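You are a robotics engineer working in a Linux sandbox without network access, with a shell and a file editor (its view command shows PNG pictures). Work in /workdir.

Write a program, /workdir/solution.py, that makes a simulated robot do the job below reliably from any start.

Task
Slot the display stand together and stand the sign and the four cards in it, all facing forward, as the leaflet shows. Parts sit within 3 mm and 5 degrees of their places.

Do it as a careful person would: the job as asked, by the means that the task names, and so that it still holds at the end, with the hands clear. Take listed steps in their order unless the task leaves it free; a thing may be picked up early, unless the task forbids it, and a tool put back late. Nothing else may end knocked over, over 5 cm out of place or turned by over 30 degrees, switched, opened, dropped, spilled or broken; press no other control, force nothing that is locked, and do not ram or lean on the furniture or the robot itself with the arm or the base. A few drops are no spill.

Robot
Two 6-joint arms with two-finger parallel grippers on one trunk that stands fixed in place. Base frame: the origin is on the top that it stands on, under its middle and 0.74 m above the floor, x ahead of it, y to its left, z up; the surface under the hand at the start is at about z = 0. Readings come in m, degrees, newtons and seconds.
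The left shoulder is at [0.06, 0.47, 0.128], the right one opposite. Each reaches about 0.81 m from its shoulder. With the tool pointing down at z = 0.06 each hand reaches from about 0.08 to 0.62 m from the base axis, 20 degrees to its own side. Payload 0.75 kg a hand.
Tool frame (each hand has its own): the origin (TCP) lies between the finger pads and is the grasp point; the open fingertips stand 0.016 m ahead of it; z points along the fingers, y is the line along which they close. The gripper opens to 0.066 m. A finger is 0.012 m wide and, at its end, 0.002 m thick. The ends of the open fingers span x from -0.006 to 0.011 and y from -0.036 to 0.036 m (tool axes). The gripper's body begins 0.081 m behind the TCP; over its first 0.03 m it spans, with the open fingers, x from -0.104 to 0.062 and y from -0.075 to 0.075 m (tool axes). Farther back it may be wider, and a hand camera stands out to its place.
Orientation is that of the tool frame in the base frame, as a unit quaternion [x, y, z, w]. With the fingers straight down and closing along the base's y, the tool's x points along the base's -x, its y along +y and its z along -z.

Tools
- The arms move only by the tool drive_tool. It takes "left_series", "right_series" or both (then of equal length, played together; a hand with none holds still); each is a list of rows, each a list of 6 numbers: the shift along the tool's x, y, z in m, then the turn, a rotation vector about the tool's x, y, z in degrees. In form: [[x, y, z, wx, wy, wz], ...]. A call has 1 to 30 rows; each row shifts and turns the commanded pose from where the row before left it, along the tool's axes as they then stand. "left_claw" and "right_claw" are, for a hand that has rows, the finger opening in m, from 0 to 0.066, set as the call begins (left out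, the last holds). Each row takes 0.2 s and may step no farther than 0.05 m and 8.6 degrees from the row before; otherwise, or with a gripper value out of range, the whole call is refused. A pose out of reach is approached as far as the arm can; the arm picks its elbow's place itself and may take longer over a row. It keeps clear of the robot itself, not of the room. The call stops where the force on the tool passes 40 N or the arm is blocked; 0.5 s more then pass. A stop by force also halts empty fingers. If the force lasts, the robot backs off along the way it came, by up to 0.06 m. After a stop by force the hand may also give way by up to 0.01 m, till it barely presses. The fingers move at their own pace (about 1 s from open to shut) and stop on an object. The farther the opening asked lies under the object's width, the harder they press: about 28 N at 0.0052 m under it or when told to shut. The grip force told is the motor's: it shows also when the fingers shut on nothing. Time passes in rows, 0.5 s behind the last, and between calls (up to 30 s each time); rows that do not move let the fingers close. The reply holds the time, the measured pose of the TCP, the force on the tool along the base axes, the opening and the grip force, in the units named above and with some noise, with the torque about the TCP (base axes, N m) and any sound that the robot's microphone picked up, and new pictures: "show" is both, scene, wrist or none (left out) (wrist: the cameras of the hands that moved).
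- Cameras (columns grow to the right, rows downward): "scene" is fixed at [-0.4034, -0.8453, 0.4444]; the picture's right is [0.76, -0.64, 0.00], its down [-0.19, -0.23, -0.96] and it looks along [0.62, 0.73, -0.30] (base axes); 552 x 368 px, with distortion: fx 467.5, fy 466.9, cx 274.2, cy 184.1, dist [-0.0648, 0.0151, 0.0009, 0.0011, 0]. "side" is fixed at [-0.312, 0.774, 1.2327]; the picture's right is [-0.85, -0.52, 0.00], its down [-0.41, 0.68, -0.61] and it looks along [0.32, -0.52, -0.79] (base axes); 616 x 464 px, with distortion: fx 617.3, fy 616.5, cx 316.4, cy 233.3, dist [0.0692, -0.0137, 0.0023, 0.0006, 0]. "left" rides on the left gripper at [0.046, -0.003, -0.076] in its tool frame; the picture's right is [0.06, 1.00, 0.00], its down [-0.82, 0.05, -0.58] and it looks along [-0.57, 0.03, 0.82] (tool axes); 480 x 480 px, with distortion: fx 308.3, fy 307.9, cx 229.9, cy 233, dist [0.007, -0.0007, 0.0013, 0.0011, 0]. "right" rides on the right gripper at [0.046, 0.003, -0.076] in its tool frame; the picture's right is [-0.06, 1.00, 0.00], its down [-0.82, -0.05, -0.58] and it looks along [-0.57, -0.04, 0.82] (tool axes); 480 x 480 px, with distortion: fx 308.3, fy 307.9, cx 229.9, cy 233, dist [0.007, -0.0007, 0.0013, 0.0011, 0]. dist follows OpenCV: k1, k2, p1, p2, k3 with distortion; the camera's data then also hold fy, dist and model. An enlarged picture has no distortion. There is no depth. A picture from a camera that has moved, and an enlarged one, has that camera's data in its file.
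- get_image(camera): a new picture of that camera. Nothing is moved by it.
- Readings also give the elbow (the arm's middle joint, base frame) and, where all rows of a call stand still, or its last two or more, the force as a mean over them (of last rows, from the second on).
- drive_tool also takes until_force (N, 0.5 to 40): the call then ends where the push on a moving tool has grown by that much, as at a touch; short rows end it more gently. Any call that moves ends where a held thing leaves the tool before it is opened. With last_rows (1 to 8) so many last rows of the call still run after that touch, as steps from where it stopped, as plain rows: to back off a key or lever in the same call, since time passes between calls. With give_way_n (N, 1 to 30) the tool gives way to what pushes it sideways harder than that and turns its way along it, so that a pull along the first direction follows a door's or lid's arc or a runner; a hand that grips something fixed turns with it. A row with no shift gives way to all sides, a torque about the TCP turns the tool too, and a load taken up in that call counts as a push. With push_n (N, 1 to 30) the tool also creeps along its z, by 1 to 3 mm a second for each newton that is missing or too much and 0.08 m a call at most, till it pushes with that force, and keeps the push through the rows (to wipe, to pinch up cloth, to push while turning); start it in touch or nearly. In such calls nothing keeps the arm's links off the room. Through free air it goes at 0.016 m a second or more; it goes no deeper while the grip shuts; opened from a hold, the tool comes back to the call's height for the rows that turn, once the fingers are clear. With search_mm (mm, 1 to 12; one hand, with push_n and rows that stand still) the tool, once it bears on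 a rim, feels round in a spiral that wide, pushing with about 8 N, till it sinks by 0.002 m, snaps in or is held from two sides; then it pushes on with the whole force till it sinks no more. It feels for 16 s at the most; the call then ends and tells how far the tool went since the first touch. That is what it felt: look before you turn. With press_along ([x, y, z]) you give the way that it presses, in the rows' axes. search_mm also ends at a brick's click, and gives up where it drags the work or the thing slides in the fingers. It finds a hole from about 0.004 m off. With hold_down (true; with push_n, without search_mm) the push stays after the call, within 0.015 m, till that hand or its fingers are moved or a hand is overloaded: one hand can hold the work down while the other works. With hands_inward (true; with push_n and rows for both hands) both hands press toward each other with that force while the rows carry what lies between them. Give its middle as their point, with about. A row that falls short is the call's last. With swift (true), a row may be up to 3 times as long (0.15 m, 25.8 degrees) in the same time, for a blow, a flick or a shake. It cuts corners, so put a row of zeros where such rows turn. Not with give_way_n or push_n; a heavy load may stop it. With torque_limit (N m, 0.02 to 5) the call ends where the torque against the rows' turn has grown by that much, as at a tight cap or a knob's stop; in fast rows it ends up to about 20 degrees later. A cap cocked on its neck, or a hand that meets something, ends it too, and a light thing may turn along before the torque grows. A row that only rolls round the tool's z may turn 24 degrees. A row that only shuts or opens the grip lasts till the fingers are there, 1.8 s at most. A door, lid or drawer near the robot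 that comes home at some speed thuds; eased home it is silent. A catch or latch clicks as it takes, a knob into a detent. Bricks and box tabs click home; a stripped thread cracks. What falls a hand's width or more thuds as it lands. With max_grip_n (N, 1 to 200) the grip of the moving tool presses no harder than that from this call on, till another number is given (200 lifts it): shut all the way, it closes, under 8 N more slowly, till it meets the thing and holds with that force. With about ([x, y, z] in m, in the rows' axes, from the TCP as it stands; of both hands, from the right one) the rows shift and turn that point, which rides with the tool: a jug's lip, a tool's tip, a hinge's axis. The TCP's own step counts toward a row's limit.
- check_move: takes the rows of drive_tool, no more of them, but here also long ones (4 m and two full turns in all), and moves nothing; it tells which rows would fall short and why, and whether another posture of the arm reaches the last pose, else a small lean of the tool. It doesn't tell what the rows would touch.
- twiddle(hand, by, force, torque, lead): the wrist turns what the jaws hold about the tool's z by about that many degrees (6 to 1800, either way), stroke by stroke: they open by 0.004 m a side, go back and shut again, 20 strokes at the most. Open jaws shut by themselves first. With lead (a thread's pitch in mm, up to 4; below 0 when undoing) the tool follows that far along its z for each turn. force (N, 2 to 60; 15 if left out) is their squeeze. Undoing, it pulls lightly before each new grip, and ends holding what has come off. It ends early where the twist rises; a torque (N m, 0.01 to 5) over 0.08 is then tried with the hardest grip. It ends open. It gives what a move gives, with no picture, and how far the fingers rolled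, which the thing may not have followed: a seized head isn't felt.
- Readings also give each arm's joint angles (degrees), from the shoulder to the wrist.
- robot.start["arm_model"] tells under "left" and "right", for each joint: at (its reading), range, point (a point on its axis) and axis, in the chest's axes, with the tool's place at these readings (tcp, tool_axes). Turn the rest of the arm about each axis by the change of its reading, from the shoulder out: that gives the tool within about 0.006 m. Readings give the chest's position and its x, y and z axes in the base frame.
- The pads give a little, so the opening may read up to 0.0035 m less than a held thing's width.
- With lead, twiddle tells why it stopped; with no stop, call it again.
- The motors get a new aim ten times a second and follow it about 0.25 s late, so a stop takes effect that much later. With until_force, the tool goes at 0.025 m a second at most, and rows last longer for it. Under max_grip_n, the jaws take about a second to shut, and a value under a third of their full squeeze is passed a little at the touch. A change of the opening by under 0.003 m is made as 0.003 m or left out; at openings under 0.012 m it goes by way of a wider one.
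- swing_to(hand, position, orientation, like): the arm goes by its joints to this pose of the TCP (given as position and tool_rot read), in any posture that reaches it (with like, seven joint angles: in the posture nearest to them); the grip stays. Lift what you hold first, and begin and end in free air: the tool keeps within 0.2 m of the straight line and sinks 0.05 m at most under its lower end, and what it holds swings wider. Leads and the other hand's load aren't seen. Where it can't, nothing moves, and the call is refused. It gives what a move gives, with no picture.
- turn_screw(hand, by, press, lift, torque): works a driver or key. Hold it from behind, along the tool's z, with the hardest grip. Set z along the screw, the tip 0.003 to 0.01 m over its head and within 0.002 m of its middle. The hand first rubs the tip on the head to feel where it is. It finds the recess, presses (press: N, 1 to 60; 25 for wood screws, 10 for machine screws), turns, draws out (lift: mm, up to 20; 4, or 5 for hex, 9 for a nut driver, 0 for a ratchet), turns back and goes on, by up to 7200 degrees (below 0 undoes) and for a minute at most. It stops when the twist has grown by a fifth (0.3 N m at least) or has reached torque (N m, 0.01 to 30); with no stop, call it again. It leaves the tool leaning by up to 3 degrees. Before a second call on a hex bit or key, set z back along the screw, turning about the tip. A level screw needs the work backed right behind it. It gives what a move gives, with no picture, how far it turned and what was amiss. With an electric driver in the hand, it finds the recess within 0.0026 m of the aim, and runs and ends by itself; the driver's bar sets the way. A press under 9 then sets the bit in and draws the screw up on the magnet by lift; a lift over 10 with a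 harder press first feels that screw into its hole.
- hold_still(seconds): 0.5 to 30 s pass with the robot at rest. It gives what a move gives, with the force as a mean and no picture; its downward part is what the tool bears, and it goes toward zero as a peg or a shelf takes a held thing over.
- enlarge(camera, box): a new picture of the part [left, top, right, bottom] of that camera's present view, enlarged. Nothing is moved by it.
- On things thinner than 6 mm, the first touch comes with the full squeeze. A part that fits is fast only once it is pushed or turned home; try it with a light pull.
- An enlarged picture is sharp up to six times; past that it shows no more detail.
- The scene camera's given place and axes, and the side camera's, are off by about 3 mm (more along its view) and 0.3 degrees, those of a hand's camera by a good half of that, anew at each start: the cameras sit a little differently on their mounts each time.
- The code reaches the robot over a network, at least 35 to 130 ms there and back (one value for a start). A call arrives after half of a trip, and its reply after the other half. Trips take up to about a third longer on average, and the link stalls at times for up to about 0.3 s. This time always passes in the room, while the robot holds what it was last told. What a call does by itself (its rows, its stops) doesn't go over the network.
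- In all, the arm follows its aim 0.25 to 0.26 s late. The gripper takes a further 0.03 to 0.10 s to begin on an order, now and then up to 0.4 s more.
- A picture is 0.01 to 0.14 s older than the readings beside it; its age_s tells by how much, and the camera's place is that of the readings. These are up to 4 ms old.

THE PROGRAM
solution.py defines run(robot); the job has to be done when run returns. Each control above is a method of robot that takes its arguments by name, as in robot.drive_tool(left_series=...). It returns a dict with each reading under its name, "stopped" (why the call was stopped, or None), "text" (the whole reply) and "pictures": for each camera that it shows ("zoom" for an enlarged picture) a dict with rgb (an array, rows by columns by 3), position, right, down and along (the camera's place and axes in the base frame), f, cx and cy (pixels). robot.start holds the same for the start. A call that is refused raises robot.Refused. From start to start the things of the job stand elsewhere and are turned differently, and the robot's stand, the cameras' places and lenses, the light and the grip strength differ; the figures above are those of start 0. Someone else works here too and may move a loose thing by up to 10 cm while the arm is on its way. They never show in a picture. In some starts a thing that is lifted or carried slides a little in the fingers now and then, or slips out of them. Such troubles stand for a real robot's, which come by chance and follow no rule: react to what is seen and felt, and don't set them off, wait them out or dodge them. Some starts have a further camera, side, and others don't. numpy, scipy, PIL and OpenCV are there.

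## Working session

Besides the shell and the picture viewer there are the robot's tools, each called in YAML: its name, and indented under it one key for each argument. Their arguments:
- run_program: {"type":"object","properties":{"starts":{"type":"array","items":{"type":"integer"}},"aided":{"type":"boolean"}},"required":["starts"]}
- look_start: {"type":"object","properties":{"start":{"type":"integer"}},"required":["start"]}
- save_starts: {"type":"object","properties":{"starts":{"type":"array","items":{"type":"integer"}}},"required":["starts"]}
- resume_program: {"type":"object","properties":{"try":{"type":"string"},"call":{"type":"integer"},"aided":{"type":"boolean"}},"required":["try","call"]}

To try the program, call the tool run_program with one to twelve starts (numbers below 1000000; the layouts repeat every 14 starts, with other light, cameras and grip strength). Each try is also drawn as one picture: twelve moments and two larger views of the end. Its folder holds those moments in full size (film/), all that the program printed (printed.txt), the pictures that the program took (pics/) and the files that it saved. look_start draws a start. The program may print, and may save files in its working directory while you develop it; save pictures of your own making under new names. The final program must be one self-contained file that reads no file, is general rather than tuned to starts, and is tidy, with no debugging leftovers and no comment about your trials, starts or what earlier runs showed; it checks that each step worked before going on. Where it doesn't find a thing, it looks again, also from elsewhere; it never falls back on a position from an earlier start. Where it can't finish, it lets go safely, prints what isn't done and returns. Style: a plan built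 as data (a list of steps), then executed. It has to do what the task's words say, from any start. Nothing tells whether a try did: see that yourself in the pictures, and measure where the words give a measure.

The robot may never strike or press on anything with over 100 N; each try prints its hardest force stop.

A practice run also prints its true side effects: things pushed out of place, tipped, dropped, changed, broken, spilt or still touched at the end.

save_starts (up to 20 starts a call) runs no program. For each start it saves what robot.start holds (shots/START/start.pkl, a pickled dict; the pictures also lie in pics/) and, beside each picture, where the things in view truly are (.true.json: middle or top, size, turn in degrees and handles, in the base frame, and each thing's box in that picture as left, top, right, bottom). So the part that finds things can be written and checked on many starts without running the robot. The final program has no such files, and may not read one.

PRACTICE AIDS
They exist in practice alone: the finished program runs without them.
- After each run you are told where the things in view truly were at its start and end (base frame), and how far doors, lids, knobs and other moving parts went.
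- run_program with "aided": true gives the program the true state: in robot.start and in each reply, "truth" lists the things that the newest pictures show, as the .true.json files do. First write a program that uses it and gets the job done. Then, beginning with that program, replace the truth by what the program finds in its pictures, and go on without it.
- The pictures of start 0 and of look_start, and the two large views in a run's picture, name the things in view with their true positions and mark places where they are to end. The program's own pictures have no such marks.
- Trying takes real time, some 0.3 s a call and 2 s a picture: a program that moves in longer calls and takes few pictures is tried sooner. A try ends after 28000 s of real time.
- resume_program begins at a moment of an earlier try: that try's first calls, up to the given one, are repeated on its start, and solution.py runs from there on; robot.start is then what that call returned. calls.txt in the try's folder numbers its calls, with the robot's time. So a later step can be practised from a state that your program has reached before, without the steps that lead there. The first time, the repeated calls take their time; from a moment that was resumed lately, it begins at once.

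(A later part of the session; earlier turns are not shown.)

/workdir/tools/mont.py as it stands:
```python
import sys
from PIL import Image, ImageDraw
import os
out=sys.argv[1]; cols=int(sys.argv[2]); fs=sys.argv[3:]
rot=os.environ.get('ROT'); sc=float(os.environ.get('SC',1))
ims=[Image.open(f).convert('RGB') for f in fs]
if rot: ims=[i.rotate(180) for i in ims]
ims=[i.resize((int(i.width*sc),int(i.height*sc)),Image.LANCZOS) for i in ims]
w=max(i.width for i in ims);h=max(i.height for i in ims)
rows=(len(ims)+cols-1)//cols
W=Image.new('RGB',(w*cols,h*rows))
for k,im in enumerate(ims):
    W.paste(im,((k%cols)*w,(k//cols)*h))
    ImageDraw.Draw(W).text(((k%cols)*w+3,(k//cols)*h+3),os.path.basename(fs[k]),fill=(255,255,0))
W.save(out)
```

run_program:
  starts: [3]

```text
start 3: the program ran to its end; ended at 457 s after 379 calls; force stops 0; side effects: none; picture: runs/010_start3/film.png
truly, at the start (base frame, m): oak plinth middle [0.179, 0.002, 0.01], turned -87.0 degrees; stepped cheek middle [0.191, 0.281, 0.054], turned -86.0 degrees; stepped cheek middle [0.195, 0.211, 0.054], turned -86.0 degrees; slotted ledge middle [-0.019, 0.236, 0.019], turned -85.0 degrees; slotted ledge middle [0.038, 0.236, 0.019], turned -88.0 degrees; slotted ledge middle [0.094, 0.235, 0.019], turned -85.0 degrees; green stall card middle [0.072, -0.312, 0.061], turned -93.0 degrees; pink stall card middle [0.007, -0.202, 0.061], turned -93.0 degrees; purple stall card middle [0.002, -0.308, 0.061], turned -93.0 degrees; yellow stall card middle [0.077, -0.206, 0.061], turned -93.0 degrees; stall sign middle [0.148, -0.262, 0.069], turned -93.0 degrees; lantern post middle [0.305, -0.517, 0.065], turned -90.0 degrees; purple lantern panel middle [0.356, -0.545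, 0.057], turned -90.0 degrees; green lantern panel middle [0.39, -0.545, 0.057], turned -90.0 degrees; lantern post middle [0.305, -0.573, 0.065], turned -90.0 degrees; lantern post middle [0.25, -0.517, 0.065], turned -90.0 degrees
truly, at the end (base frame, m): oak plinth middle [0.179, 0.002, 0.01], turned -87.0 degrees; stepped cheek middle [0.175, 0.061, 0.054], turned -87.0 degrees; stepped cheek middle [0.181, -0.058, 0.054], turned -87.0 degrees; slotted ledge middle [0.222, 0.004, 0.098], turned -87.0 degrees; slotted ledge middle [0.178, 0.001, 0.068], turned -87.0 degrees; slotted ledge middle [0.134, -0.001, 0.038], turned -87.0 degrees; green stall card middle [0.128, 0.039, 0.089], turned -87.0 degrees; pink stall card middle [0.136, -0.042, 0.09], turned -87.0 degrees; purple stall card middle [0.172, 0.042, 0.119], turned -87.0 degrees; yellow stall card middle [0.18, -0.04, 0.12], turned -87.0 degrees; stall sign middle [0.217, 0.003, 0.158], turned -87.0 degrees; stand parts board middle [0.113, 0.241, 0.01], turned -86.0 degrees; stall card rack middle [0.076, -0.26, 0.01], turned -92.0 degrees; crescent type block middle [0.249, 0.429, 0.02], turned -86.0 degrees; green t-shirt middle [0.304, -0.292, 0.023], its own corners (two of the hem, then the upper outer ends) [[0.215, -0.312, 0.002], [0.285, -0.371, 0.015], [0.359, -0.38, 0.011], [0.269, -0.191, 0.001]], the middle of its top edge [0.411, -0.325, 0.014], 24% lying open; letter a type block middle [0.313, 0.429, 0.02], turned -93.0 degrees
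```

View /workdir/runs/010_start3/film.png

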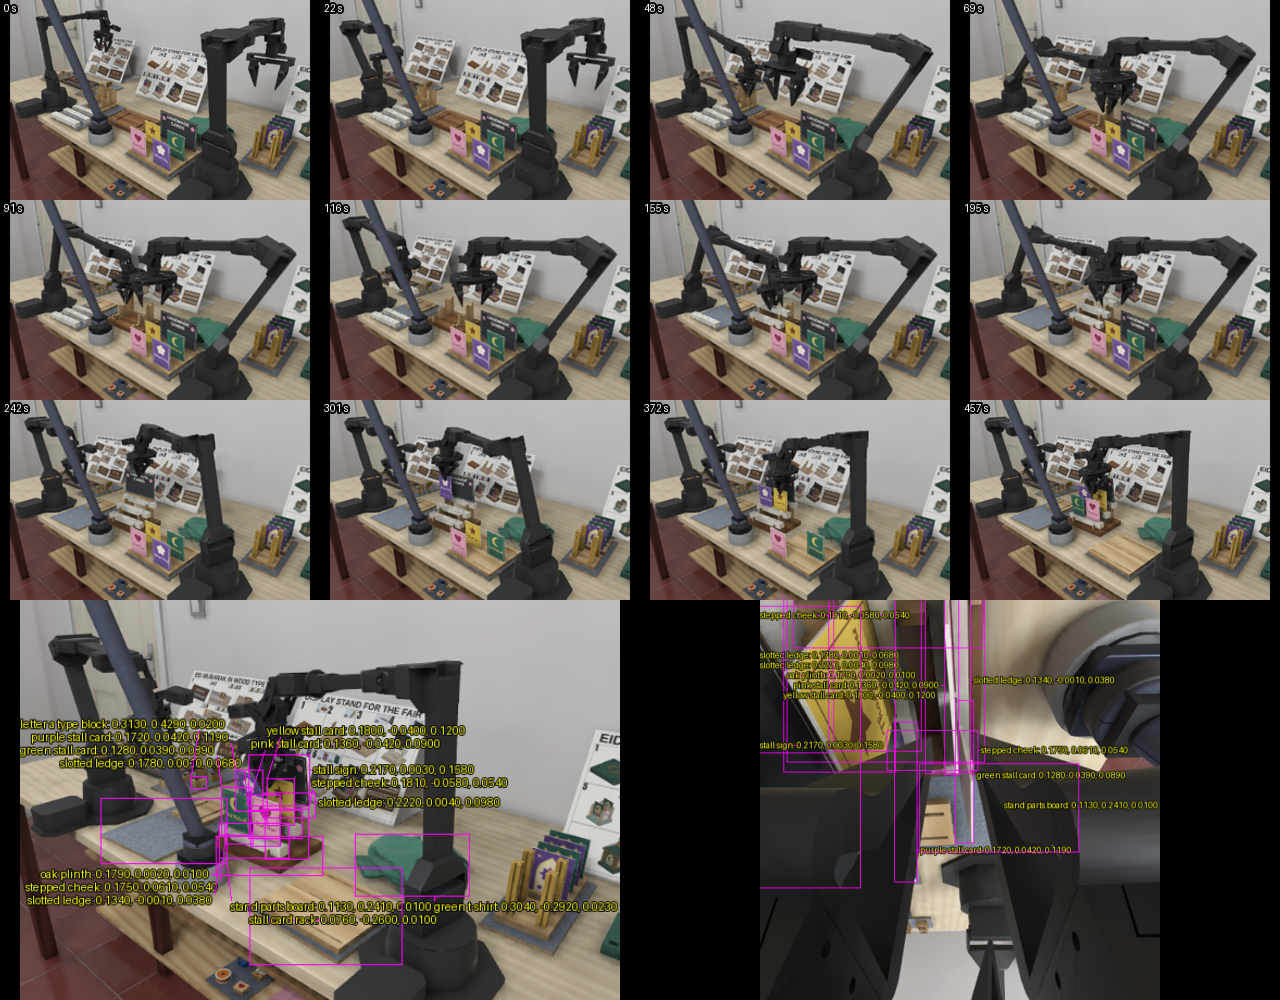

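```bash
cd /workdir; sed -n '/===== front ledge/,/===== middle/p;/===== top ledge/,/===== yellow/p' runs/010_start3/log.txt | grep -v 'moved' | cut -c1-170
```

```text
[64] ===== front ledge
[66]   move left [  86.32  237.38   66.34] err [ 0.17  0.49  0.40  0.04  0.19 -0.13]
[67] look18 OK 0.2s z2=3 plinth:0.80/64 cheek:0.81/11 cheek:0.70/59 *ledge:0.67/166 ledge:0.83/114
[68]   move left [  86.10  237.58   54.39] err [-0.22  0.36  0.19 -0.09  0.09 -0.06]
[71]   move left [  86.10  237.58   29.39] err [ 0.27 -0.38  0.60 -0.03  0.09  0.36]
[72]   grip 0 0.0244 32.9
[73]   move left [  86.18  237.52   53.98] err [ 0.52 -0.23  1.81  0.13  0.02  0.25]
[76]   move left [ 126.19    1.06   85.59] err [-1.39  0.12 -0.35  0.17  0.25  0.12]
[78] look19 OK 0.2s z2=5 *plinth:0.67/135 cheek:0.66/95 cheek:0.74/52 *ledge:0.65/329 sign:0.58/19
[78]   offset [-0.24 -1.98 38.11  0.20  0.49  0.12] inhand [ 0.40 -0.62  0.24 -0.19  0.45  0.07]
[79]   move left [ 126.20    1.79   68.75] err [-0.56 -0.50 -0.05  0.06 -0.03  0.15]
[80]   move left [ 126.20    1.78   55.75] err [ 0.34  0.17  0.74 -0.13 -0.27  0.12]
[81]   line_up True [-0.14 -0.03 -0.00 -0.01  0.04 -0.03] offset [ 0.17 -0.31  6.74 -0.44 -0.13  0.03]
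[83] look20 OK 0.3s z2=3 *plinth:0.76/118 cheek:0.72/103 cheek:0.64/26 *ledge:0.66/343 sign:0.50/14
[83]   offset [-0.53 -0.17  6.43 -0.51 -0.05  0.01] inhand [ 0.37 -0.49  0.26 -0.20  0.58  0.06]
[84]   line_up True [-0.09 -0.23 -0.00 -0.06  0.02 -0.10] offset [ 0.11  0.01  6.08 -0.53  0.00  0.10]
[85]   sink True [ 0.35  0.08  1.50 -0.12  0.09  0.08]
[88] look21 OK 0.3s z2=3 *plinth:0.80/116 cheek:0.71/98 cheek:0.42/20 *ledge:0.66/341 sign:0.52/12
[88]   offset [-0.17  0.17  0.42 -0.03  0.07  0.10] inhand [ 0.37 -0.41  0.24  0.02  0.64  0.06]
[89]   grip 0.038 0.0385 0.1
[90]   move left [ 126.66    2.32   85.44] err [-0.71  0.28 -1.94 -0.29 -0.15  0.22]
[92] look22 OK 0.3s z2=11 *plinth:0.75/178 cheek:0.71/111 cheek:0.68/68 *ledge:0.62/384 sign:0.59/22
[92]   offset [-0.16  0.21  0.43  0.09  0.40  0.06] inhand 
[92] ===== middle ledge
[122] ===== top ledge
[125]   move left [-25.49 238.72  66.49] err [-0.10 -1.21  1.12  0.09  0.37 -0.45]
[126] look28 OK 0.1s z2=1 plinth:0.63/19 *ledge:0.72/168
[127]   move left [-25.79 238.83  54.51] err [ 0.23  0.22 -0.16 -0.09 -0.06 -0.26]
[128]   move left [-25.79 238.83  29.51] err [-0.61  0.47 -0.36 -0.14 -0.05 -0.01]
[129]   grip 0 0.0242 32.9
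[130]   move left [-25.27 238.37  54.58] err [ 0.08 -0.42  1.96 -0.11  0.48  0.01]
[132]   move left [ 214.09    5.03  146.05] err [ 0.66 -0.11 -1.46  0.03 -0.12 -0.10]
[134] look29 OK 0.4s z2=2 *plinth:0.69/13 cheek:0.73/66 cheek:0.71/65 ledge:0.70/127 ledge:0.70/265 *ledge:0.62/353
[134]   offset [-0.49  0.59 39.42 -0.30  0.02  0.31] inhand [ 0.52  0.27 -0.41 -0.25 -0.07  0.06]
[139]   move left [ 213.71    5.30  129.39] err [ 0.35  0.26 -2.13  0.03 -0.20 -0.30]
[140]   move left [ 213.70    5.29  116.39] err [ 0.54 -0.20 -0.10  0.06  0.29  0.07]
[144]   line_up True [-0.18 -0.17 -0.00 -0.04  0.05  0.01] offset [ 0.19  0.16  5.10  0.12 -0.10 -0.01]
[146] look30 OK 0.3s z2=3 *plinth:0.69/18 cheek:0.67/78 cheek:0.75/36 ledge:0.74/115 ledge:0.71/280 *ledge:0.66/336
[146]   offset [-0.25  0.31  4.88  0.02 -0.01  0.04] inhand [ 0.52  0.14 -0.56 -0.35  0.00  0.06]
[154]   line_up False [-0.27  0.60  0.00  0.15  0.07 -0.14] offset [ 0.25 -0.52  3.99 -0.07  0.16  0.14]
[157]   sink True [ 0.28  0.22  0.35  0.51  0.42 -0.02]
[160] look31 OK 0.4s z2=5 *plinth:0.66/19 cheek:0.66/77 cheek:0.74/31 ledge:0.74/110 ledge:0.72/278 *ledge:0.66/331
[160]   offset [-0.26 -0.08  0.72 -0.62 -0.01 -0.00] inhand [ 0.48 -0.03 -0.64 -0.72  0.03  0.08]
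[161]   grip 0.038 0.0382 0.1
[162]   move left [ 212.77    6.57  147.60] err [ 0.56 -0.92 -1.66 -0.24  0.16 -0.42]
[164] look32 OK 0.4s z2=10 *plinth:0.57/42 cheek:0.69/91 cheek:0.71/34 ledge:0.65/141 ledge:0.70/293 *ledge:0.64/369
[164]   offset [-0.10  0.12  0.06 -0.07 -0.03  0.07] inhand 
[164] ===== sign
[166]   move right [ 139.72 -260.87  165.88] err [ 0.18 -1.03  0.49  0.53  0.12 -0.35]
[167] look33 OK 0.2s z2=11 plinth:0.62/45 cheek:0.53/35 cheek:0.63/23 ledge:0.76/55 ledge:0.66/62 ledge:0.69/52 *sign:0.81/55 yellow:0.77/22 green :0.87/21
[168]   move right [ 140.26 -260.92  153.77] err [ 1.11 -1.37  0.56  0.03  0.01  0.31]
[169]   move right [ 140.26 -260.92  119.77] err [ 0.01 -0.37 -0.22 -0.09 -0.03  0.17]
[170]   grip 0 0.0005 32.8
[171]   move right [ 140.66 -261.12  144.20] err [-1.09 -0.75 -0.67  0.34 -0.05 -0.08]
[173]   move left [  60.05  212.96  200.00] err [ 0.80 -0.65  1.18 -0.28  0.27  0.12]
[175]   move right [ 213.76    5.19  245.48] err [-0.98 -0.30  0.32 -0.30  0.07 -0.47]
[177] look34 OK 0.4s z2=11 plinth:0.53/32 cheek:0.70/43 cheek:0.65/67 ledge:0.63/108 ledge:0.64/195 *ledge:0.74/198 *sign:0.84/156
[177]   offset [-0.38  2.76 39.96  0.12  0.40  1.03] inhand [-1.02  1.88  2.95  0.35  0.29  0.25]
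[179]   move right [ 214.92    4.13  226.10] err [-0.20  0.32  0.25 -0.09  0.06 -0.20]
[180]   move right [ 214.92    4.12  221.10] err [-0.39 -0.06 -0.82  0.09 -0.09 -0.08]
[180]   line_up True [-0.21 -0.24 -0.04 -0.05  0.05 -0.06] offset [ 0.26  0.35 15.89  0.09 -0.11  0.06]
[182] look35 OK 0.3s z2=18 plinth:0.51/35 cheek:0.72/47 cheek:0.68/77 ledge:0.61/122 ledge:0.63/204 *ledge:0.70/204 *sign:0.76/174
[182]   offset [ 0.29 -0.12 14.75 -0.37 -0.58  0.08] inhand [-1.03  1.68  2.24 -0.12 -0.41  0.24]
[182]   line_up True [-0.26  0.20  0.04  0.04  0.06 -0.09] offset [ 0.29 -0.12 14.75 -0.37 -0.58  0.08]
[185]   sink False [ 1.29  1.48 11.90 -0.01 -0.31 -0.11]
[187] look36 OK 0.4s z2=48 plinth:0.48/35 cheek:0.62/44 cheek:0.59/74 ledge:0.62/117 ledge:0.62/204 *ledge:0.63/205 *sign:0.80/174
[187]   offset [ 0.45  0.51 11.30  0.74 -0.12 -0.07] inhand [-1.49  2.02  2.26  0.47 -0.33  0.42]
[192]   move right [ 216.94    5.89  226.75] err [ 1.60  0.68  0.48  0.23  0.13  0.13]
[193]   move right [ 216.94    5.89  221.75] err [-0.21  0.26 -0.15  0.06 -0.03  0.13]
[193]   line_up True [ 0.24 -0.14 -0.02 -0.03 -0.07  0.14] offset [-0.21  0.23 15.20  0.03 -0.03 -0.14]
[195] look37 OK 0.4s z2=18 plinth:0.58/34 cheek:0.72/42 cheek:0.60/75 ledge:0.61/109 ledge:0.63/206 *ledge:0.66/204 *sign:0.81/178
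[195]   offset [ 0.15  2.46 15.04 -0.18  0.02 -0.09] inhand [-1.42  2.51  2.07  0.35 -0.31  0.39]
[197]   line_up True [ 0.16 -0.68 -0.11 -0.13 -0.04  0.05] offset [-0.14  0.71 13.10 -0.45  0.20 -0.05]
[200]   sink False [ 0.14  2.56 11.08 -0.37  0.29 -0.20]
[202] look38 OK 0.4s z2=22 plinth:0.54/35 cheek:0.61/43 cheek:0.63/72 ledge:0.62/113 ledge:0.64/202 *ledge:0.61/206 *sign:0.81/180
[202]   offset [ 0.30  1.99 11.21  0.46  0.42 -0.23] inhand [-1.71  2.84  2.39  0.96 -0.21  0.37]
[204]   move right [ 216.83    6.08  226.62] err [-0.24 -0.47  0.52  0.02  0.02 -0.15]
[205]   move right [ 216.83    6.07  221.62] err [-0.86  1.83 -0.36 -0.37  0.08 -0.04]
[209]   line_up True [ 0.14  0.66  0.10  0.12 -0.02 -0.05] offset [-0.09 -0.55 16.16  0.06 -0.30  0.05]
[211] look39 OK 0.4s z2=25 plinth:0.57/35 cheek:0.70/41 cheek:0.62/74 ledge:0.61/121 ledge:0.64/199 *ledge:0.60/201 *sign:0.78/174
[211]   offset [ 1.02  1.30 16.45 -0.34 -0.73  0.03] inhand [-0.93  2.87  2.23  0.75 -0.50  0.27]
[219]   line_up False [-0.23 -0.99 -0.16 -0.19  0.05 -0.03] offset [ 0.28  1.13 17.95 -0.07 -0.69  0.02]
[220]   sink True [-0.12 -0.14  9.18 -1.04 -0.18  0.09]
[223] look40 OK 0.3s z2=20 plinth:0.77/33 cheek:0.75/50 cheek:0.60/53 ledge:0.61/107 ledge:0.64/188 *ledge:0.63/140 *sign:0.80/149
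[223]   offset [-0.15 -0.55 -0.61  0.21  0.54  0.06] inhand [-0.66  2.73  2.14  0.81  0.13  0.37]
[224]   grip 0.018 0.0177 0.1
[225]   move right [ 216.56    2.81  256.39] err [-0.64 -0.48 -1.20 -0.02 -0.07  0.05]
[227] look41 OK 0.3s z2=16 plinth:0.54/28 cheek:0.73/47 cheek:0.61/60 ledge:0.66/83 ledge:0.63/178 *ledge:0.59/128 *sign:0.74/193
[227]   offset [ 0.98 -0.94 -0.59  0.11 -3.29  0.37] inhand 
[227] ===== purple card
[229]   move right [  -7.84 -305.81  149.41] err [ 1.92 -0.45  2.01  0.27  0.22 -0.30]
[230] look42 OK 0.2s z2=12 plinth:0.33/19 cheek:0.56/9 cheek:0.56/23 ledge:0.61/38 ledge:0.54/24 yellow:0.68/19 green :0.80/35 pink c:0.61/24 *purple:0.79/40
[231]   move right [  -8.81 -306.28  137.83] err [ 0.70 -0.53 -0.09  0.01  0.43  0.34]
[232]   move right [  -8.81 -306.28  106.83] err [ 0.08  0.46  0.29  0.02  0.03  0.24]
[233]   grip 0 0.0005 33.1
[234]   move right [  -9.57 -306.06  131.39] err [ 2.71  0.15  3.27  0.28  0.83 -0.39]
[237]   move right [ 169.12   43.45  201.91] err [-0.92 -0.59 -5.95  0.24 -0.62  0.24]
[239] look43 OK 0.4s z2=8 plinth:0.58/54 cheek:0.71/61 cheek:0.62/92 ledge:0.60/154 *ledge:0.68/182 ledge:0.62/107 sign:0.76/119 *purple:0.80/136
[239]   offset [ 0.99  0.32 45.40  0.85 -0.22 -0.48] inhand [ 0.08 -1.16  1.45  0.01  0.02 -0.20]
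[244]   move right [ 168.75   44.40  183.87] err [ 3.12 -5.38  1.49  0.06  0.15  0.55]
[245]   move right [ 168.73   44.41  178.87] err [ 0.34 -0.16 -0.24 -0.04  0.23  0.23]
[253]   line_up False [-0.88  0.99  0.17  0.20  0.14  0.19] offset [ 0.84 -1.12 10.43 -0.65 -0.31 -0.19]
[255] look44 OK 0.4s z2=8 plinth:0.56/38 cheek:0.74/59 cheek:0.62/99 ledge:0.57/190 *ledge:0.70/185 ledge:0.75/123 sign:0.86/60 *purple:0.82/138
[255]   offset [ 0.53 -0.31  9.93 -0.59 -0.17  0.04] inhand [-0.12 -1.27  1.12 -0.06  0.13 -0.08]
[262]   line_up True [-0.35 -0.14 -0.03 -0.03  0.07  0.02] offset [ 0.27 -0.17  8.83 -0.47 -0.15 -0.02]
[263]   sink True [ 0.10  0.34  8.62 -0.47 -0.16 -0.02]
[266] look45 OK 0.4s z2=15 plinth:0.43/35 cheek:0.74/50 cheek:0.63/108 ledge:0.55/199 *ledge:0.51/191 ledge:0.71/131 sign:0.87/54 *purple:0.87/108
[266]   offset [-0.86  0.15 -0.95  0.10 -0.14 -0.10] inhand [ 0.18 -1.45  1.26  0.19 -0.08 -0.01]
[267]   grip 0.016 0.0156 0.1
[268]   move right [ 165.48   44.24  209.52] err [-1.19 -0.71  0.07  0.05 -0.32 -0.10]
[270] look46 OK 0.5s z2=29 plinth:0.44/39 cheek:0.80/49 cheek:0.68/111 ledge:0.58/182 *ledge:0.54/188 ledge:0.71/121 sign:0.79/80 *purple:0.86/148
[270]   offset [-0.62  0.14 -0.59  0.11 -2.99  0.37] inhand 
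[270] ===== yellow card
```

```bash
cd /workdir && sed -n '/===== yellow/,$p' runs/010_start3/log.txt | grep -E 'offset|=====|errors' | grep -v line_up | cut -c1-200; python3 tools/mont.py scratch/m.png 2 runs/010_start3/look0{34,35,43,46}.jpg
```

```text
[270] ===== yellow card
[285]   offset [-0.92  2.96 37.60 -0.28 -0.24 -0.05] inhand [-0.31  0.60 -0.63 -0.66 -0.43 -0.19]
[296]   offset [ 0.32 -0.45 15.99 -0.29 -0.15  0.04] inhand [-0.10  0.11 -0.26 -1.10 -0.63 -0.21]
[306]   offset [-0.69  0.63  0.36 -0.40  0.09 -0.22] inhand [-0.18  0.37 -0.39 -1.44 -0.52 -0.16]
[310]   offset [ 0.01 -1.17 -1.21 -0.35  0.54 -0.29] inhand 
[310] ===== green card
[326]   offset [-2.00 -3.11 36.40 -0.04 -0.33  0.68] inhand [ 0.45 -2.32 -5.01 -1.02 -0.21 -0.51]
[332]   offset [-0.79  0.79 14.96  0.12  0.29  0.00] inhand [ 0.31 -1.59 -5.62 -0.66  0.09 -0.14]
[341]   offset [ 1.12 -1.31 -0.99  0.07 -0.08  0.09] inhand [ 0.19 -1.66 -5.97 -0.82  0.21 -0.15]
[345]   offset [ 2.06 -3.14 -1.47 -0.17 -0.03 -0.08] inhand 
[345] ===== pink card
[361]   offset [-0.75  3.03 39.67  0.09 -0.56 -0.07] inhand [-0.19  0.63  1.28 -0.17 -0.41 -0.16]
[370]   offset [ 0.11  0.24 12.57 -0.22 -0.24  0.05] inhand [-0.04  1.00  1.43 -0.14 -0.51 -0.17]
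[375]   offset [-0.31  0.93  0.77 -0.15  0.00  0.14] inhand [-0.20  1.37  1.67 -0.38 -0.43 -0.14]
[379]   offset [ 0.30 -1.42 -0.31 -0.23 -0.18  0.19] inhand 
[379] left errors [ 1.35  0.52 -0.24 -3.24  1.91 -4.43] mount [-1.25 -1.41  0.14  0.12  0.06  0.09] bias [-0.16  0.01 -0.04  0.35  0.31 -0.44 -0.28 -0.18  0.15  0.62  0.02 -0.34]
[379] right errors [ 0.00  0.36 -0.28 -0.80  2.58 -0.59] mount [-1.33  1.05 -1.23 -0.21  0.12  0.05] bias [-0.03  0.46 -0.04  0.66 -0.05 -0.24 -0.11 -0.19  0.55  0.46  0.10 -0.16]
```

View /workdir/scratch/m.png

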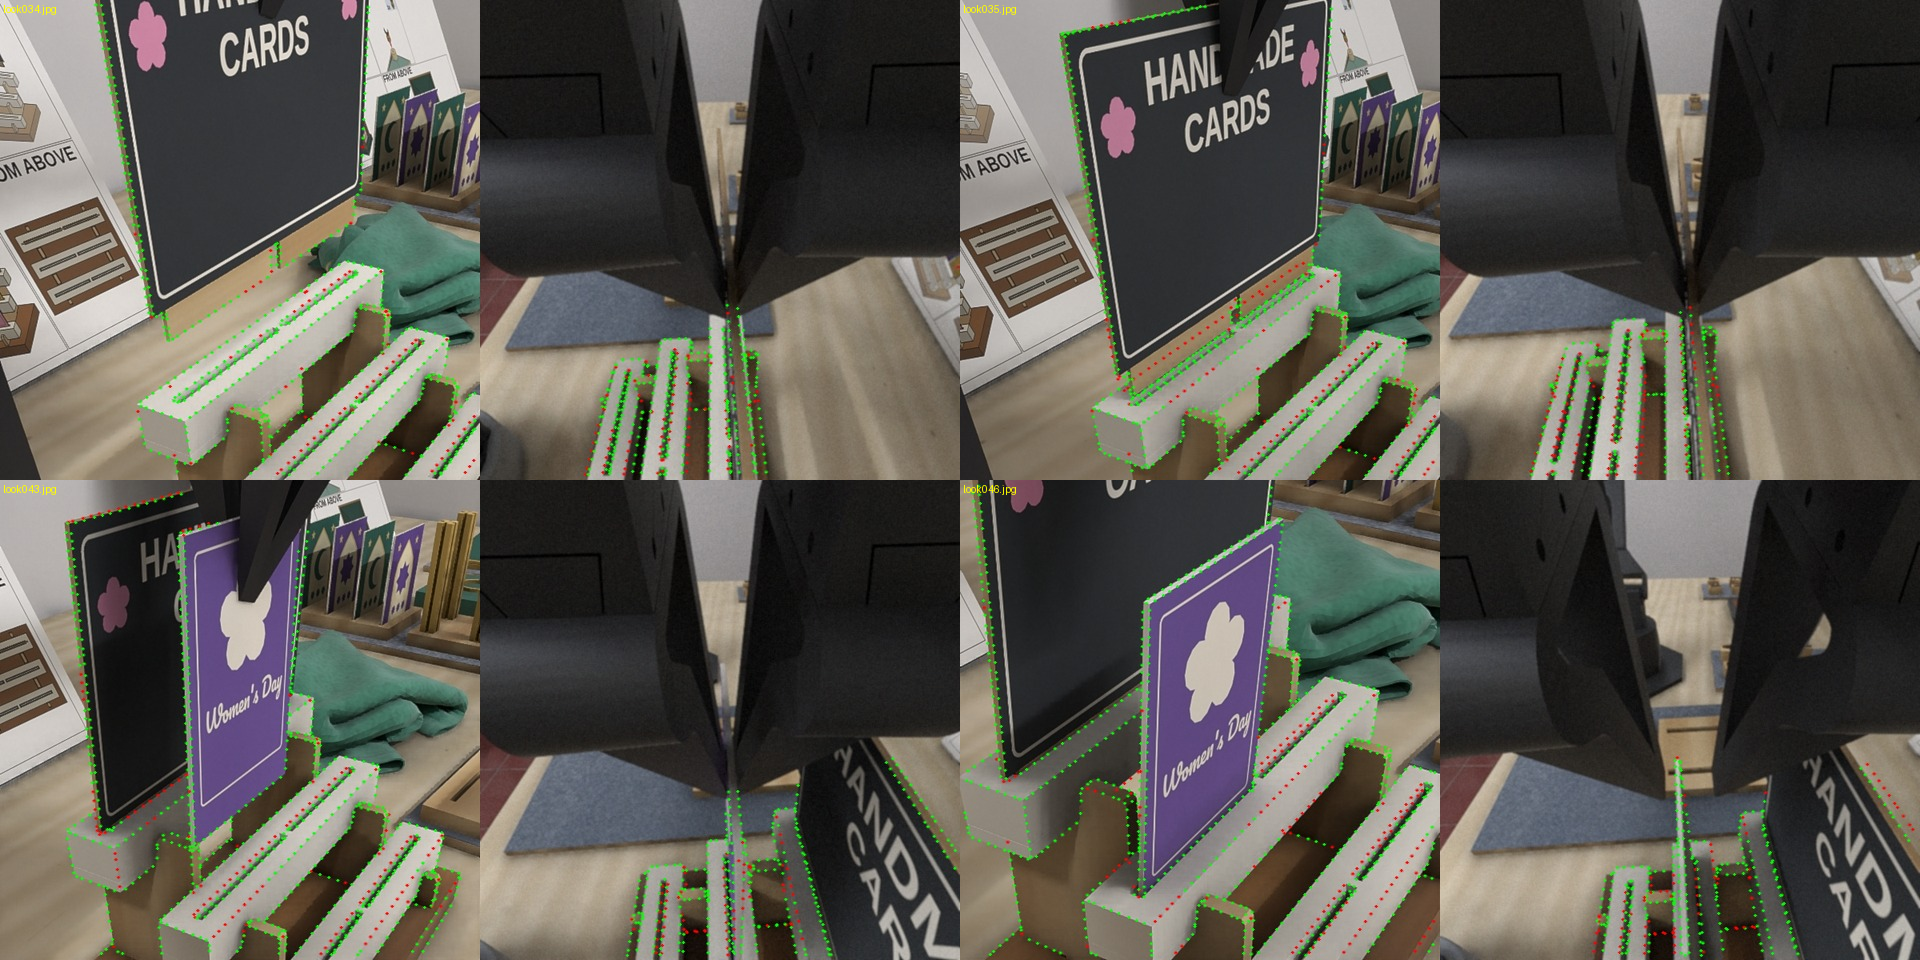

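```bash
cd /workdir && sed -n '/===== green/,/===== pink/p' runs/010_start3/log.txt | grep -E 'look|moved' | cut -c1-200; python3 tools/mont.py scratch/m.png 2 runs/010_start3/look0{52,53,54,56}.jpg
```

```text
[313] look52 OK 0.2s z2=22 plinth:0.56/40 cheek:0.50/27 cheek:0.37/19 ledge:0.74/55 ledge:0.64/34 ledge:0.66/14 yellow:0.47/34 *green :0.79/41 pink c:0.59/13 purple:0.43/29
[313]      moved [ 0.01 -0.62  1.66  0.10 -0.77  0.74]
[326] look53 OK 0.5s z2=45 plinth:0.60/83 cheek:0.72/34 cheek:0.62/109 *ledge:0.60/195 ledge:0.66/115 ledge:0.76/50 sign:0.56/9 yellow:0.77/23 *green :0.80/112 purple:0.47/123
[326]      moved [ 1.07 -1.59 -5.20 -0.46  0.25  0.09]
[332] look54 OK 0.4s z2=22 plinth:0.66/92 cheek:0.72/40 cheek:0.68/122 *ledge:0.71/199 ledge:0.74/124 ledge:0.59/27 yellow:0.67/17 *green :0.79/132 purple:0.50/113
[332]      moved [-0.36  0.34 -0.16  0.24  0.31  0.12]
[341] look55 OK 0.4s z2=29 plinth:0.77/97 cheek:0.67/45 cheek:0.64/116 *ledge:0.56/227 ledge:0.72/123 ledge:0.69/19 yellow:0.65/20 *green :0.89/102 purple:0.48/91
[341]      moved [ 0.18 -0.77 -0.20 -0.10  0.06 -0.05]
[345] look56 OK 0.4s z2=25 plinth:0.77/85 cheek:0.68/42 cheek:0.58/121 *ledge:0.59/237 ledge:0.73/112 ledge:0.81/66 yellow:0.75/30 *green :0.87/140 purple:0.43/104
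[345]      moved [ 1.22 -0.37  1.97  0.02 -0.17 -0.19]
```

View /workdir/scratch/m.png

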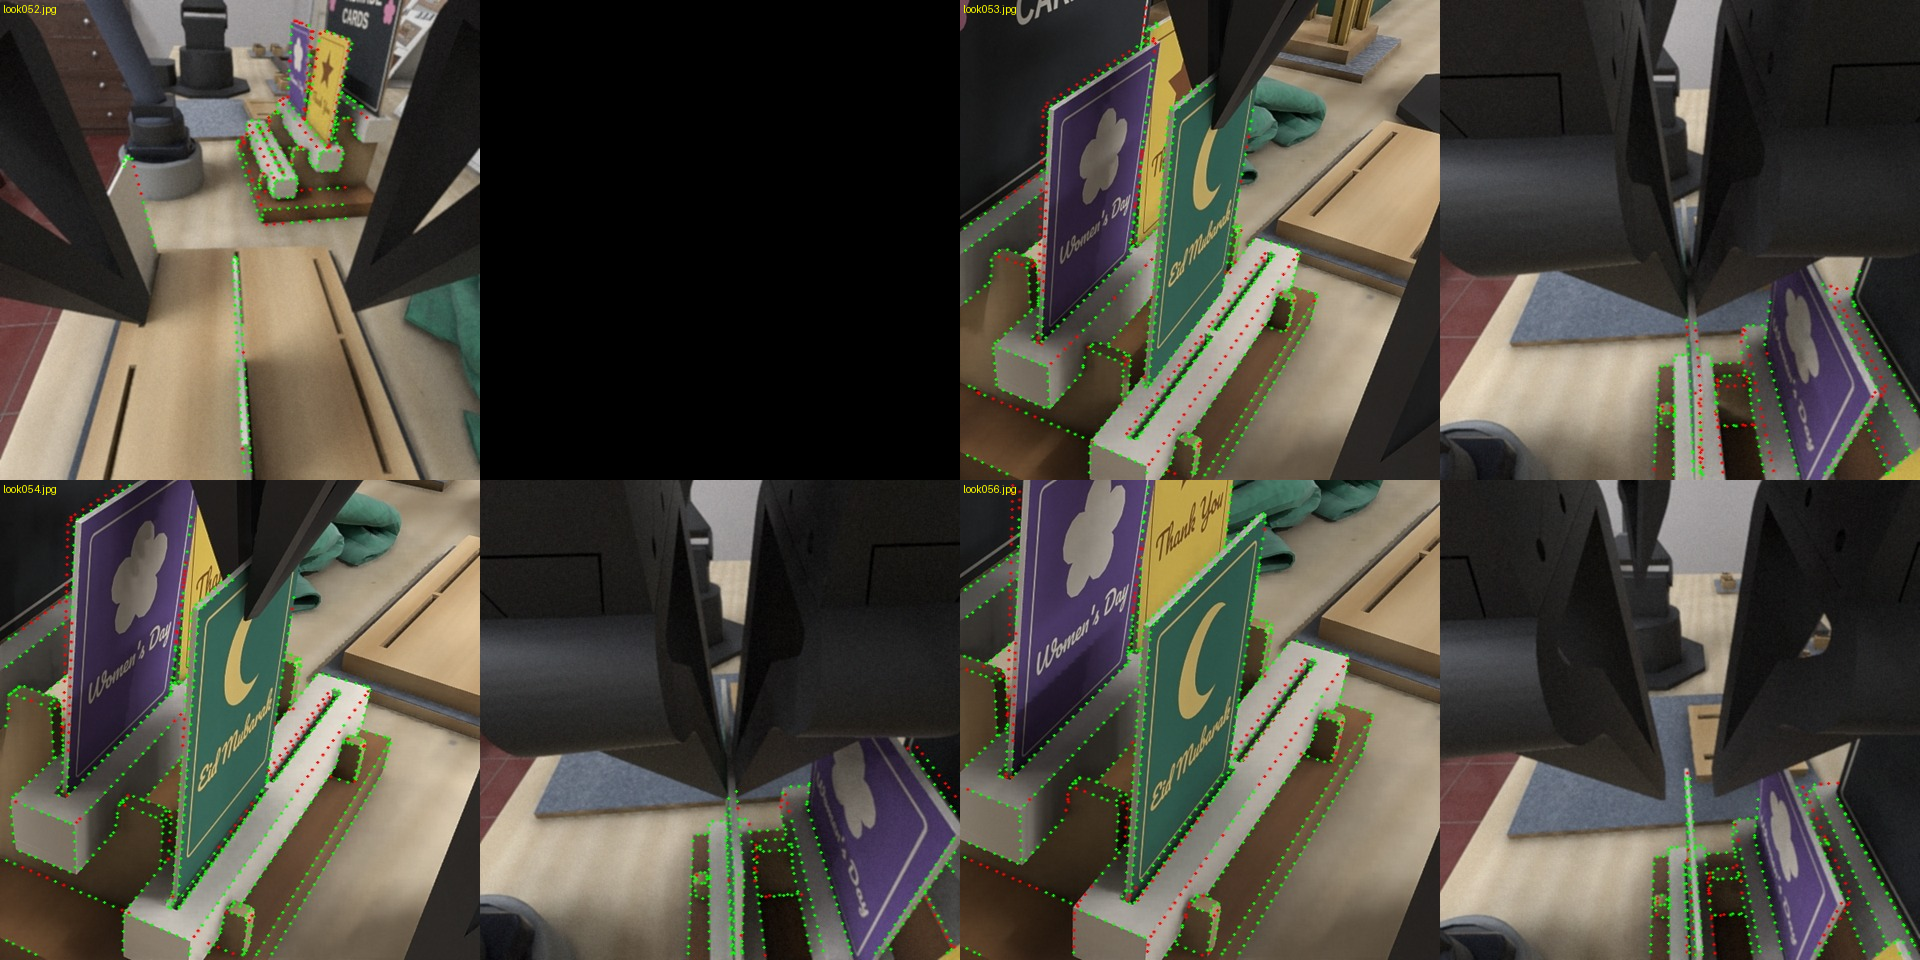

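```bash
cd /workdir && cat > scratch/e5.py <<'EOF'
def run(robot):
    for t in robot.start.get('truth') or []:
        print(t)
    r=robot.get_image(camera='scene')
    out=[]
    for t in r['truth'] if isinstance(r['truth'],list) else r['truth']['things']:
        if 'stall' in t['name'] or 'ledge' in t['name'] or 'cheek' in t['name']: print(t['name'][:12],t['centre'],t['size'],t['yaw'],t['tilt'],t['foot_top_z'])
EOF
cp scratch/e5.py solution.py
```

```text
(no output)
```

resume_program:
  try: "runs/010_start3"
  call: 379
  aided: true

```text
start 3: the program ran to its end; ended at 457 s after 1 calls; force stops 0; side effects: none; picture: runs/011_start3/film.png
truly, at the start (base frame, m): oak plinth middle [0.179, 0.002, 0.01], turned -87.0 degrees; stepped cheek middle [0.191, 0.281, 0.054], turned -86.0 degrees; stepped cheek middle [0.195, 0.211, 0.054], turned -86.0 degrees; slotted ledge middle [-0.019, 0.236, 0.019], turned -85.0 degrees; slotted ledge middle [0.038, 0.236, 0.019], turned -88.0 degrees; slotted ledge middle [0.094, 0.235, 0.019], turned -85.0 degrees; green stall card middle [0.072, -0.312, 0.061], turned -93.0 degrees; pink stall card middle [0.007, -0.202, 0.061], turned -93.0 degrees; purple stall card middle [0.002, -0.308, 0.061], turned -93.0 degrees; yellow stall card middle [0.077, -0.206, 0.061], turned -93.0 degrees; stall sign middle [0.148, -0.262, 0.069], turned -93.0 degrees; lantern post middle [0.305, -0.517, 0.065], turned -90.0 degrees; purple lantern panel middle [0.356, -0.545, 0.057], turned -90.0 degrees; green lantern panel middle [0.39, -0.545, 0.057], turned -90.0 degrees; lantern post middle [0.305, -0.573, 0.065], turned -90.0 degrees; lantern post middle [0.25, -0.517, 0.065], turned -90.0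 degrees
truly, at the end (base frame, m): oak plinth middle [0.179, 0.002, 0.01], turned -87.0 degrees; stepped cheek middle [0.175, 0.061, 0.054], turned -87.0 degrees; stepped cheek middle [0.181, -0.058, 0.054], turned -87.0 degrees; slotted ledge middle [0.222, 0.004, 0.098], turned -87.0 degrees; slotted ledge middle [0.178, 0.001, 0.068], turned -87.0 degrees; slotted ledge middle [0.134, -0.001, 0.038], turned -87.0 degrees; green stall card middle [0.128, 0.039, 0.089], turned -87.0 degrees; pink stall card middle [0.136, -0.042, 0.09], turned -87.0 degrees; purple stall card middle [0.172, 0.042, 0.119], turned -87.0 degrees; yellow stall card middle [0.18, -0.04, 0.12], turned -87.0 degrees; stall sign middle [0.217, 0.003, 0.158], turned -87.0 degrees; stand parts board middle [0.113, 0.241, 0.01], turned -86.0 degrees; stall card rack middle [0.076, -0.26, 0.01], turned -92.0 degrees; crescent type block middle [0.249, 0.429, 0.02], turned -86.0 degrees; green t-shirt middle [0.304, -0.292, 0.023], its own corners (two of the hem, then the upper outer ends) [[0.215, -0.312, 0.002], [0.285, -0.371, 0.015], [0.359, -0.38, 0.011], [0.269, -0.191, 0.001]], the middle of its top edge [0.411, -0.325, 0.014], 24% lying open; letter a type block middle [0.313, 0.429, 0.02], turned -93.0 degrees
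 card', 'centre': [0.128, 0.039, 0.089], 'size': [0.074, 0.002, 0.105], 'yaw': -87.0, 'tilt': 5, 'foot_top_z': [0.037, 0.142]}
{'name': 'pink stall card', 'centre': [0.136, -0.042, 0.09], 'size': [0.074, 0.002, 0.105], 'yaw': -87.0, 'tilt': 0, 'foot_top_z': [0.037, 0.142]}
{'name': 'purple stall card', 'centre': [0.172, 0.042, 0.119], 'size': [0.074, 0.002, 0.105], 'yaw': -87.0, 'tilt': 5, 'foot_top_z': [0.067, 0.172]}
{'name': 'yellow stall card', 'centre': [0.18, -0.04, 0.12], 'size': [0.074, 0.002, 0.105], 'yaw': -87.0, 'tilt': 0, 'foot_top_z': [0.067, 0.172]}
{'name': 'stall sign', 'centre': [0.217, 0.003, 0.158], 'size': [0.17, 0.002, 0.122], 'yaw': -87.0, 'tilt': 5, 'foot_top_z': [0.097, 0.219]}
{'name': 'stand parts board', 'centre': [0.113, 0.241, 0.01], 'size': [0.21, 0.3, 0.02], 'yaw': -86.0, 'tilt': 0, 'foot_top_z': [0.0, 0.02]}
{'name': 'stall card rack', 'centre': [0.076, -0.26, 0.01], 'size': [0.21, 0.19, 0.02], 'yaw': -92.0, 'tilt': 0, 'foot_top_z': [0.0, 0.02]}
{'name': 'crescent type block', 'centre': [0.249, 0.429, 0.02], 'size': [0.031, 0.034, 0.023], 'yaw': -86.0, 'tilt': 0, 'foot_top_z': [0.008, 0.031]}
{'name': 'green t-shirt', 'centre': [0.304, -0.292, 0.023], 'corners': [[0.206, -0.369, 0.014], [0.36, -0.391, 0.023], [0.409, -0.299, 0.002], [0.263, -0.179, 0.005]], 'top_z': 0.06, 'own_corners': [[0.215, -0.312, 0.002], [0.285, -0.371, 0.015], [0.359, -0.38, 0.011], [0.269, -0.191, 0.001]], 'lies_open': 0.24, 'neck': [0.411, -0.325, 0.014]}
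{'name': 'letter a type block', 'centre': [0.313, 0.429, 0.02], 'size': [0.03, 0.034, 0.023], 'yaw': -93.0, 'tilt': 0, 'foot_top_z': [0.008, 0.031]}
stepped chee [0.175, 0.061, 0.054] [0.006, 0.132, 0.092] -87.0 0 [0.009, 0.1]
stepped chee [0.181, -0.058, 0.054] [0.006, 0.132, 0.092] -87.0 0 [0.009, 0.1]
slotted ledg [0.222, 0.004, 0.098] [0.18, 0.025, 0.022] -87.0 0 [0.087, 0.109]
slotted ledg [0.178, 0.001, 0.068] [0.18, 0.025, 0.022] -87.0 0 [0.057, 0.079]
slotted ledg [0.134, -0.001, 0.038] [0.18, 0.025, 0.022] -87.0 0 [0.027, 0.049]
green stall  [0.128, 0.039, 0.089] [0.074, 0.002, 0.105] -87.0 5 [0.037, 0.142]
pink stall c [0.136, -0.042, 0.09] [0.074, 0.002, 0.105] -87.0 0 [0.037, 0.142]
purple stall [0.172, 0.042, 0.119] [0.074, 0.002, 0.105] -87.0 5 [0.067, 0.172]
yellow stall [0.18, -0.04, 0.12] [0.074, 0.002, 0.105] -87.0 0 [0.067, 0.172]
stall sign [0.217, 0.003, 0.158] [0.17, 0.002, 0.122] -87.0 5 [0.097, 0.219]
stall card r [0.076, -0.26, 0.01] [0.21, 0.19, 0.02] -92.0 0 [0.0, 0.02]
```

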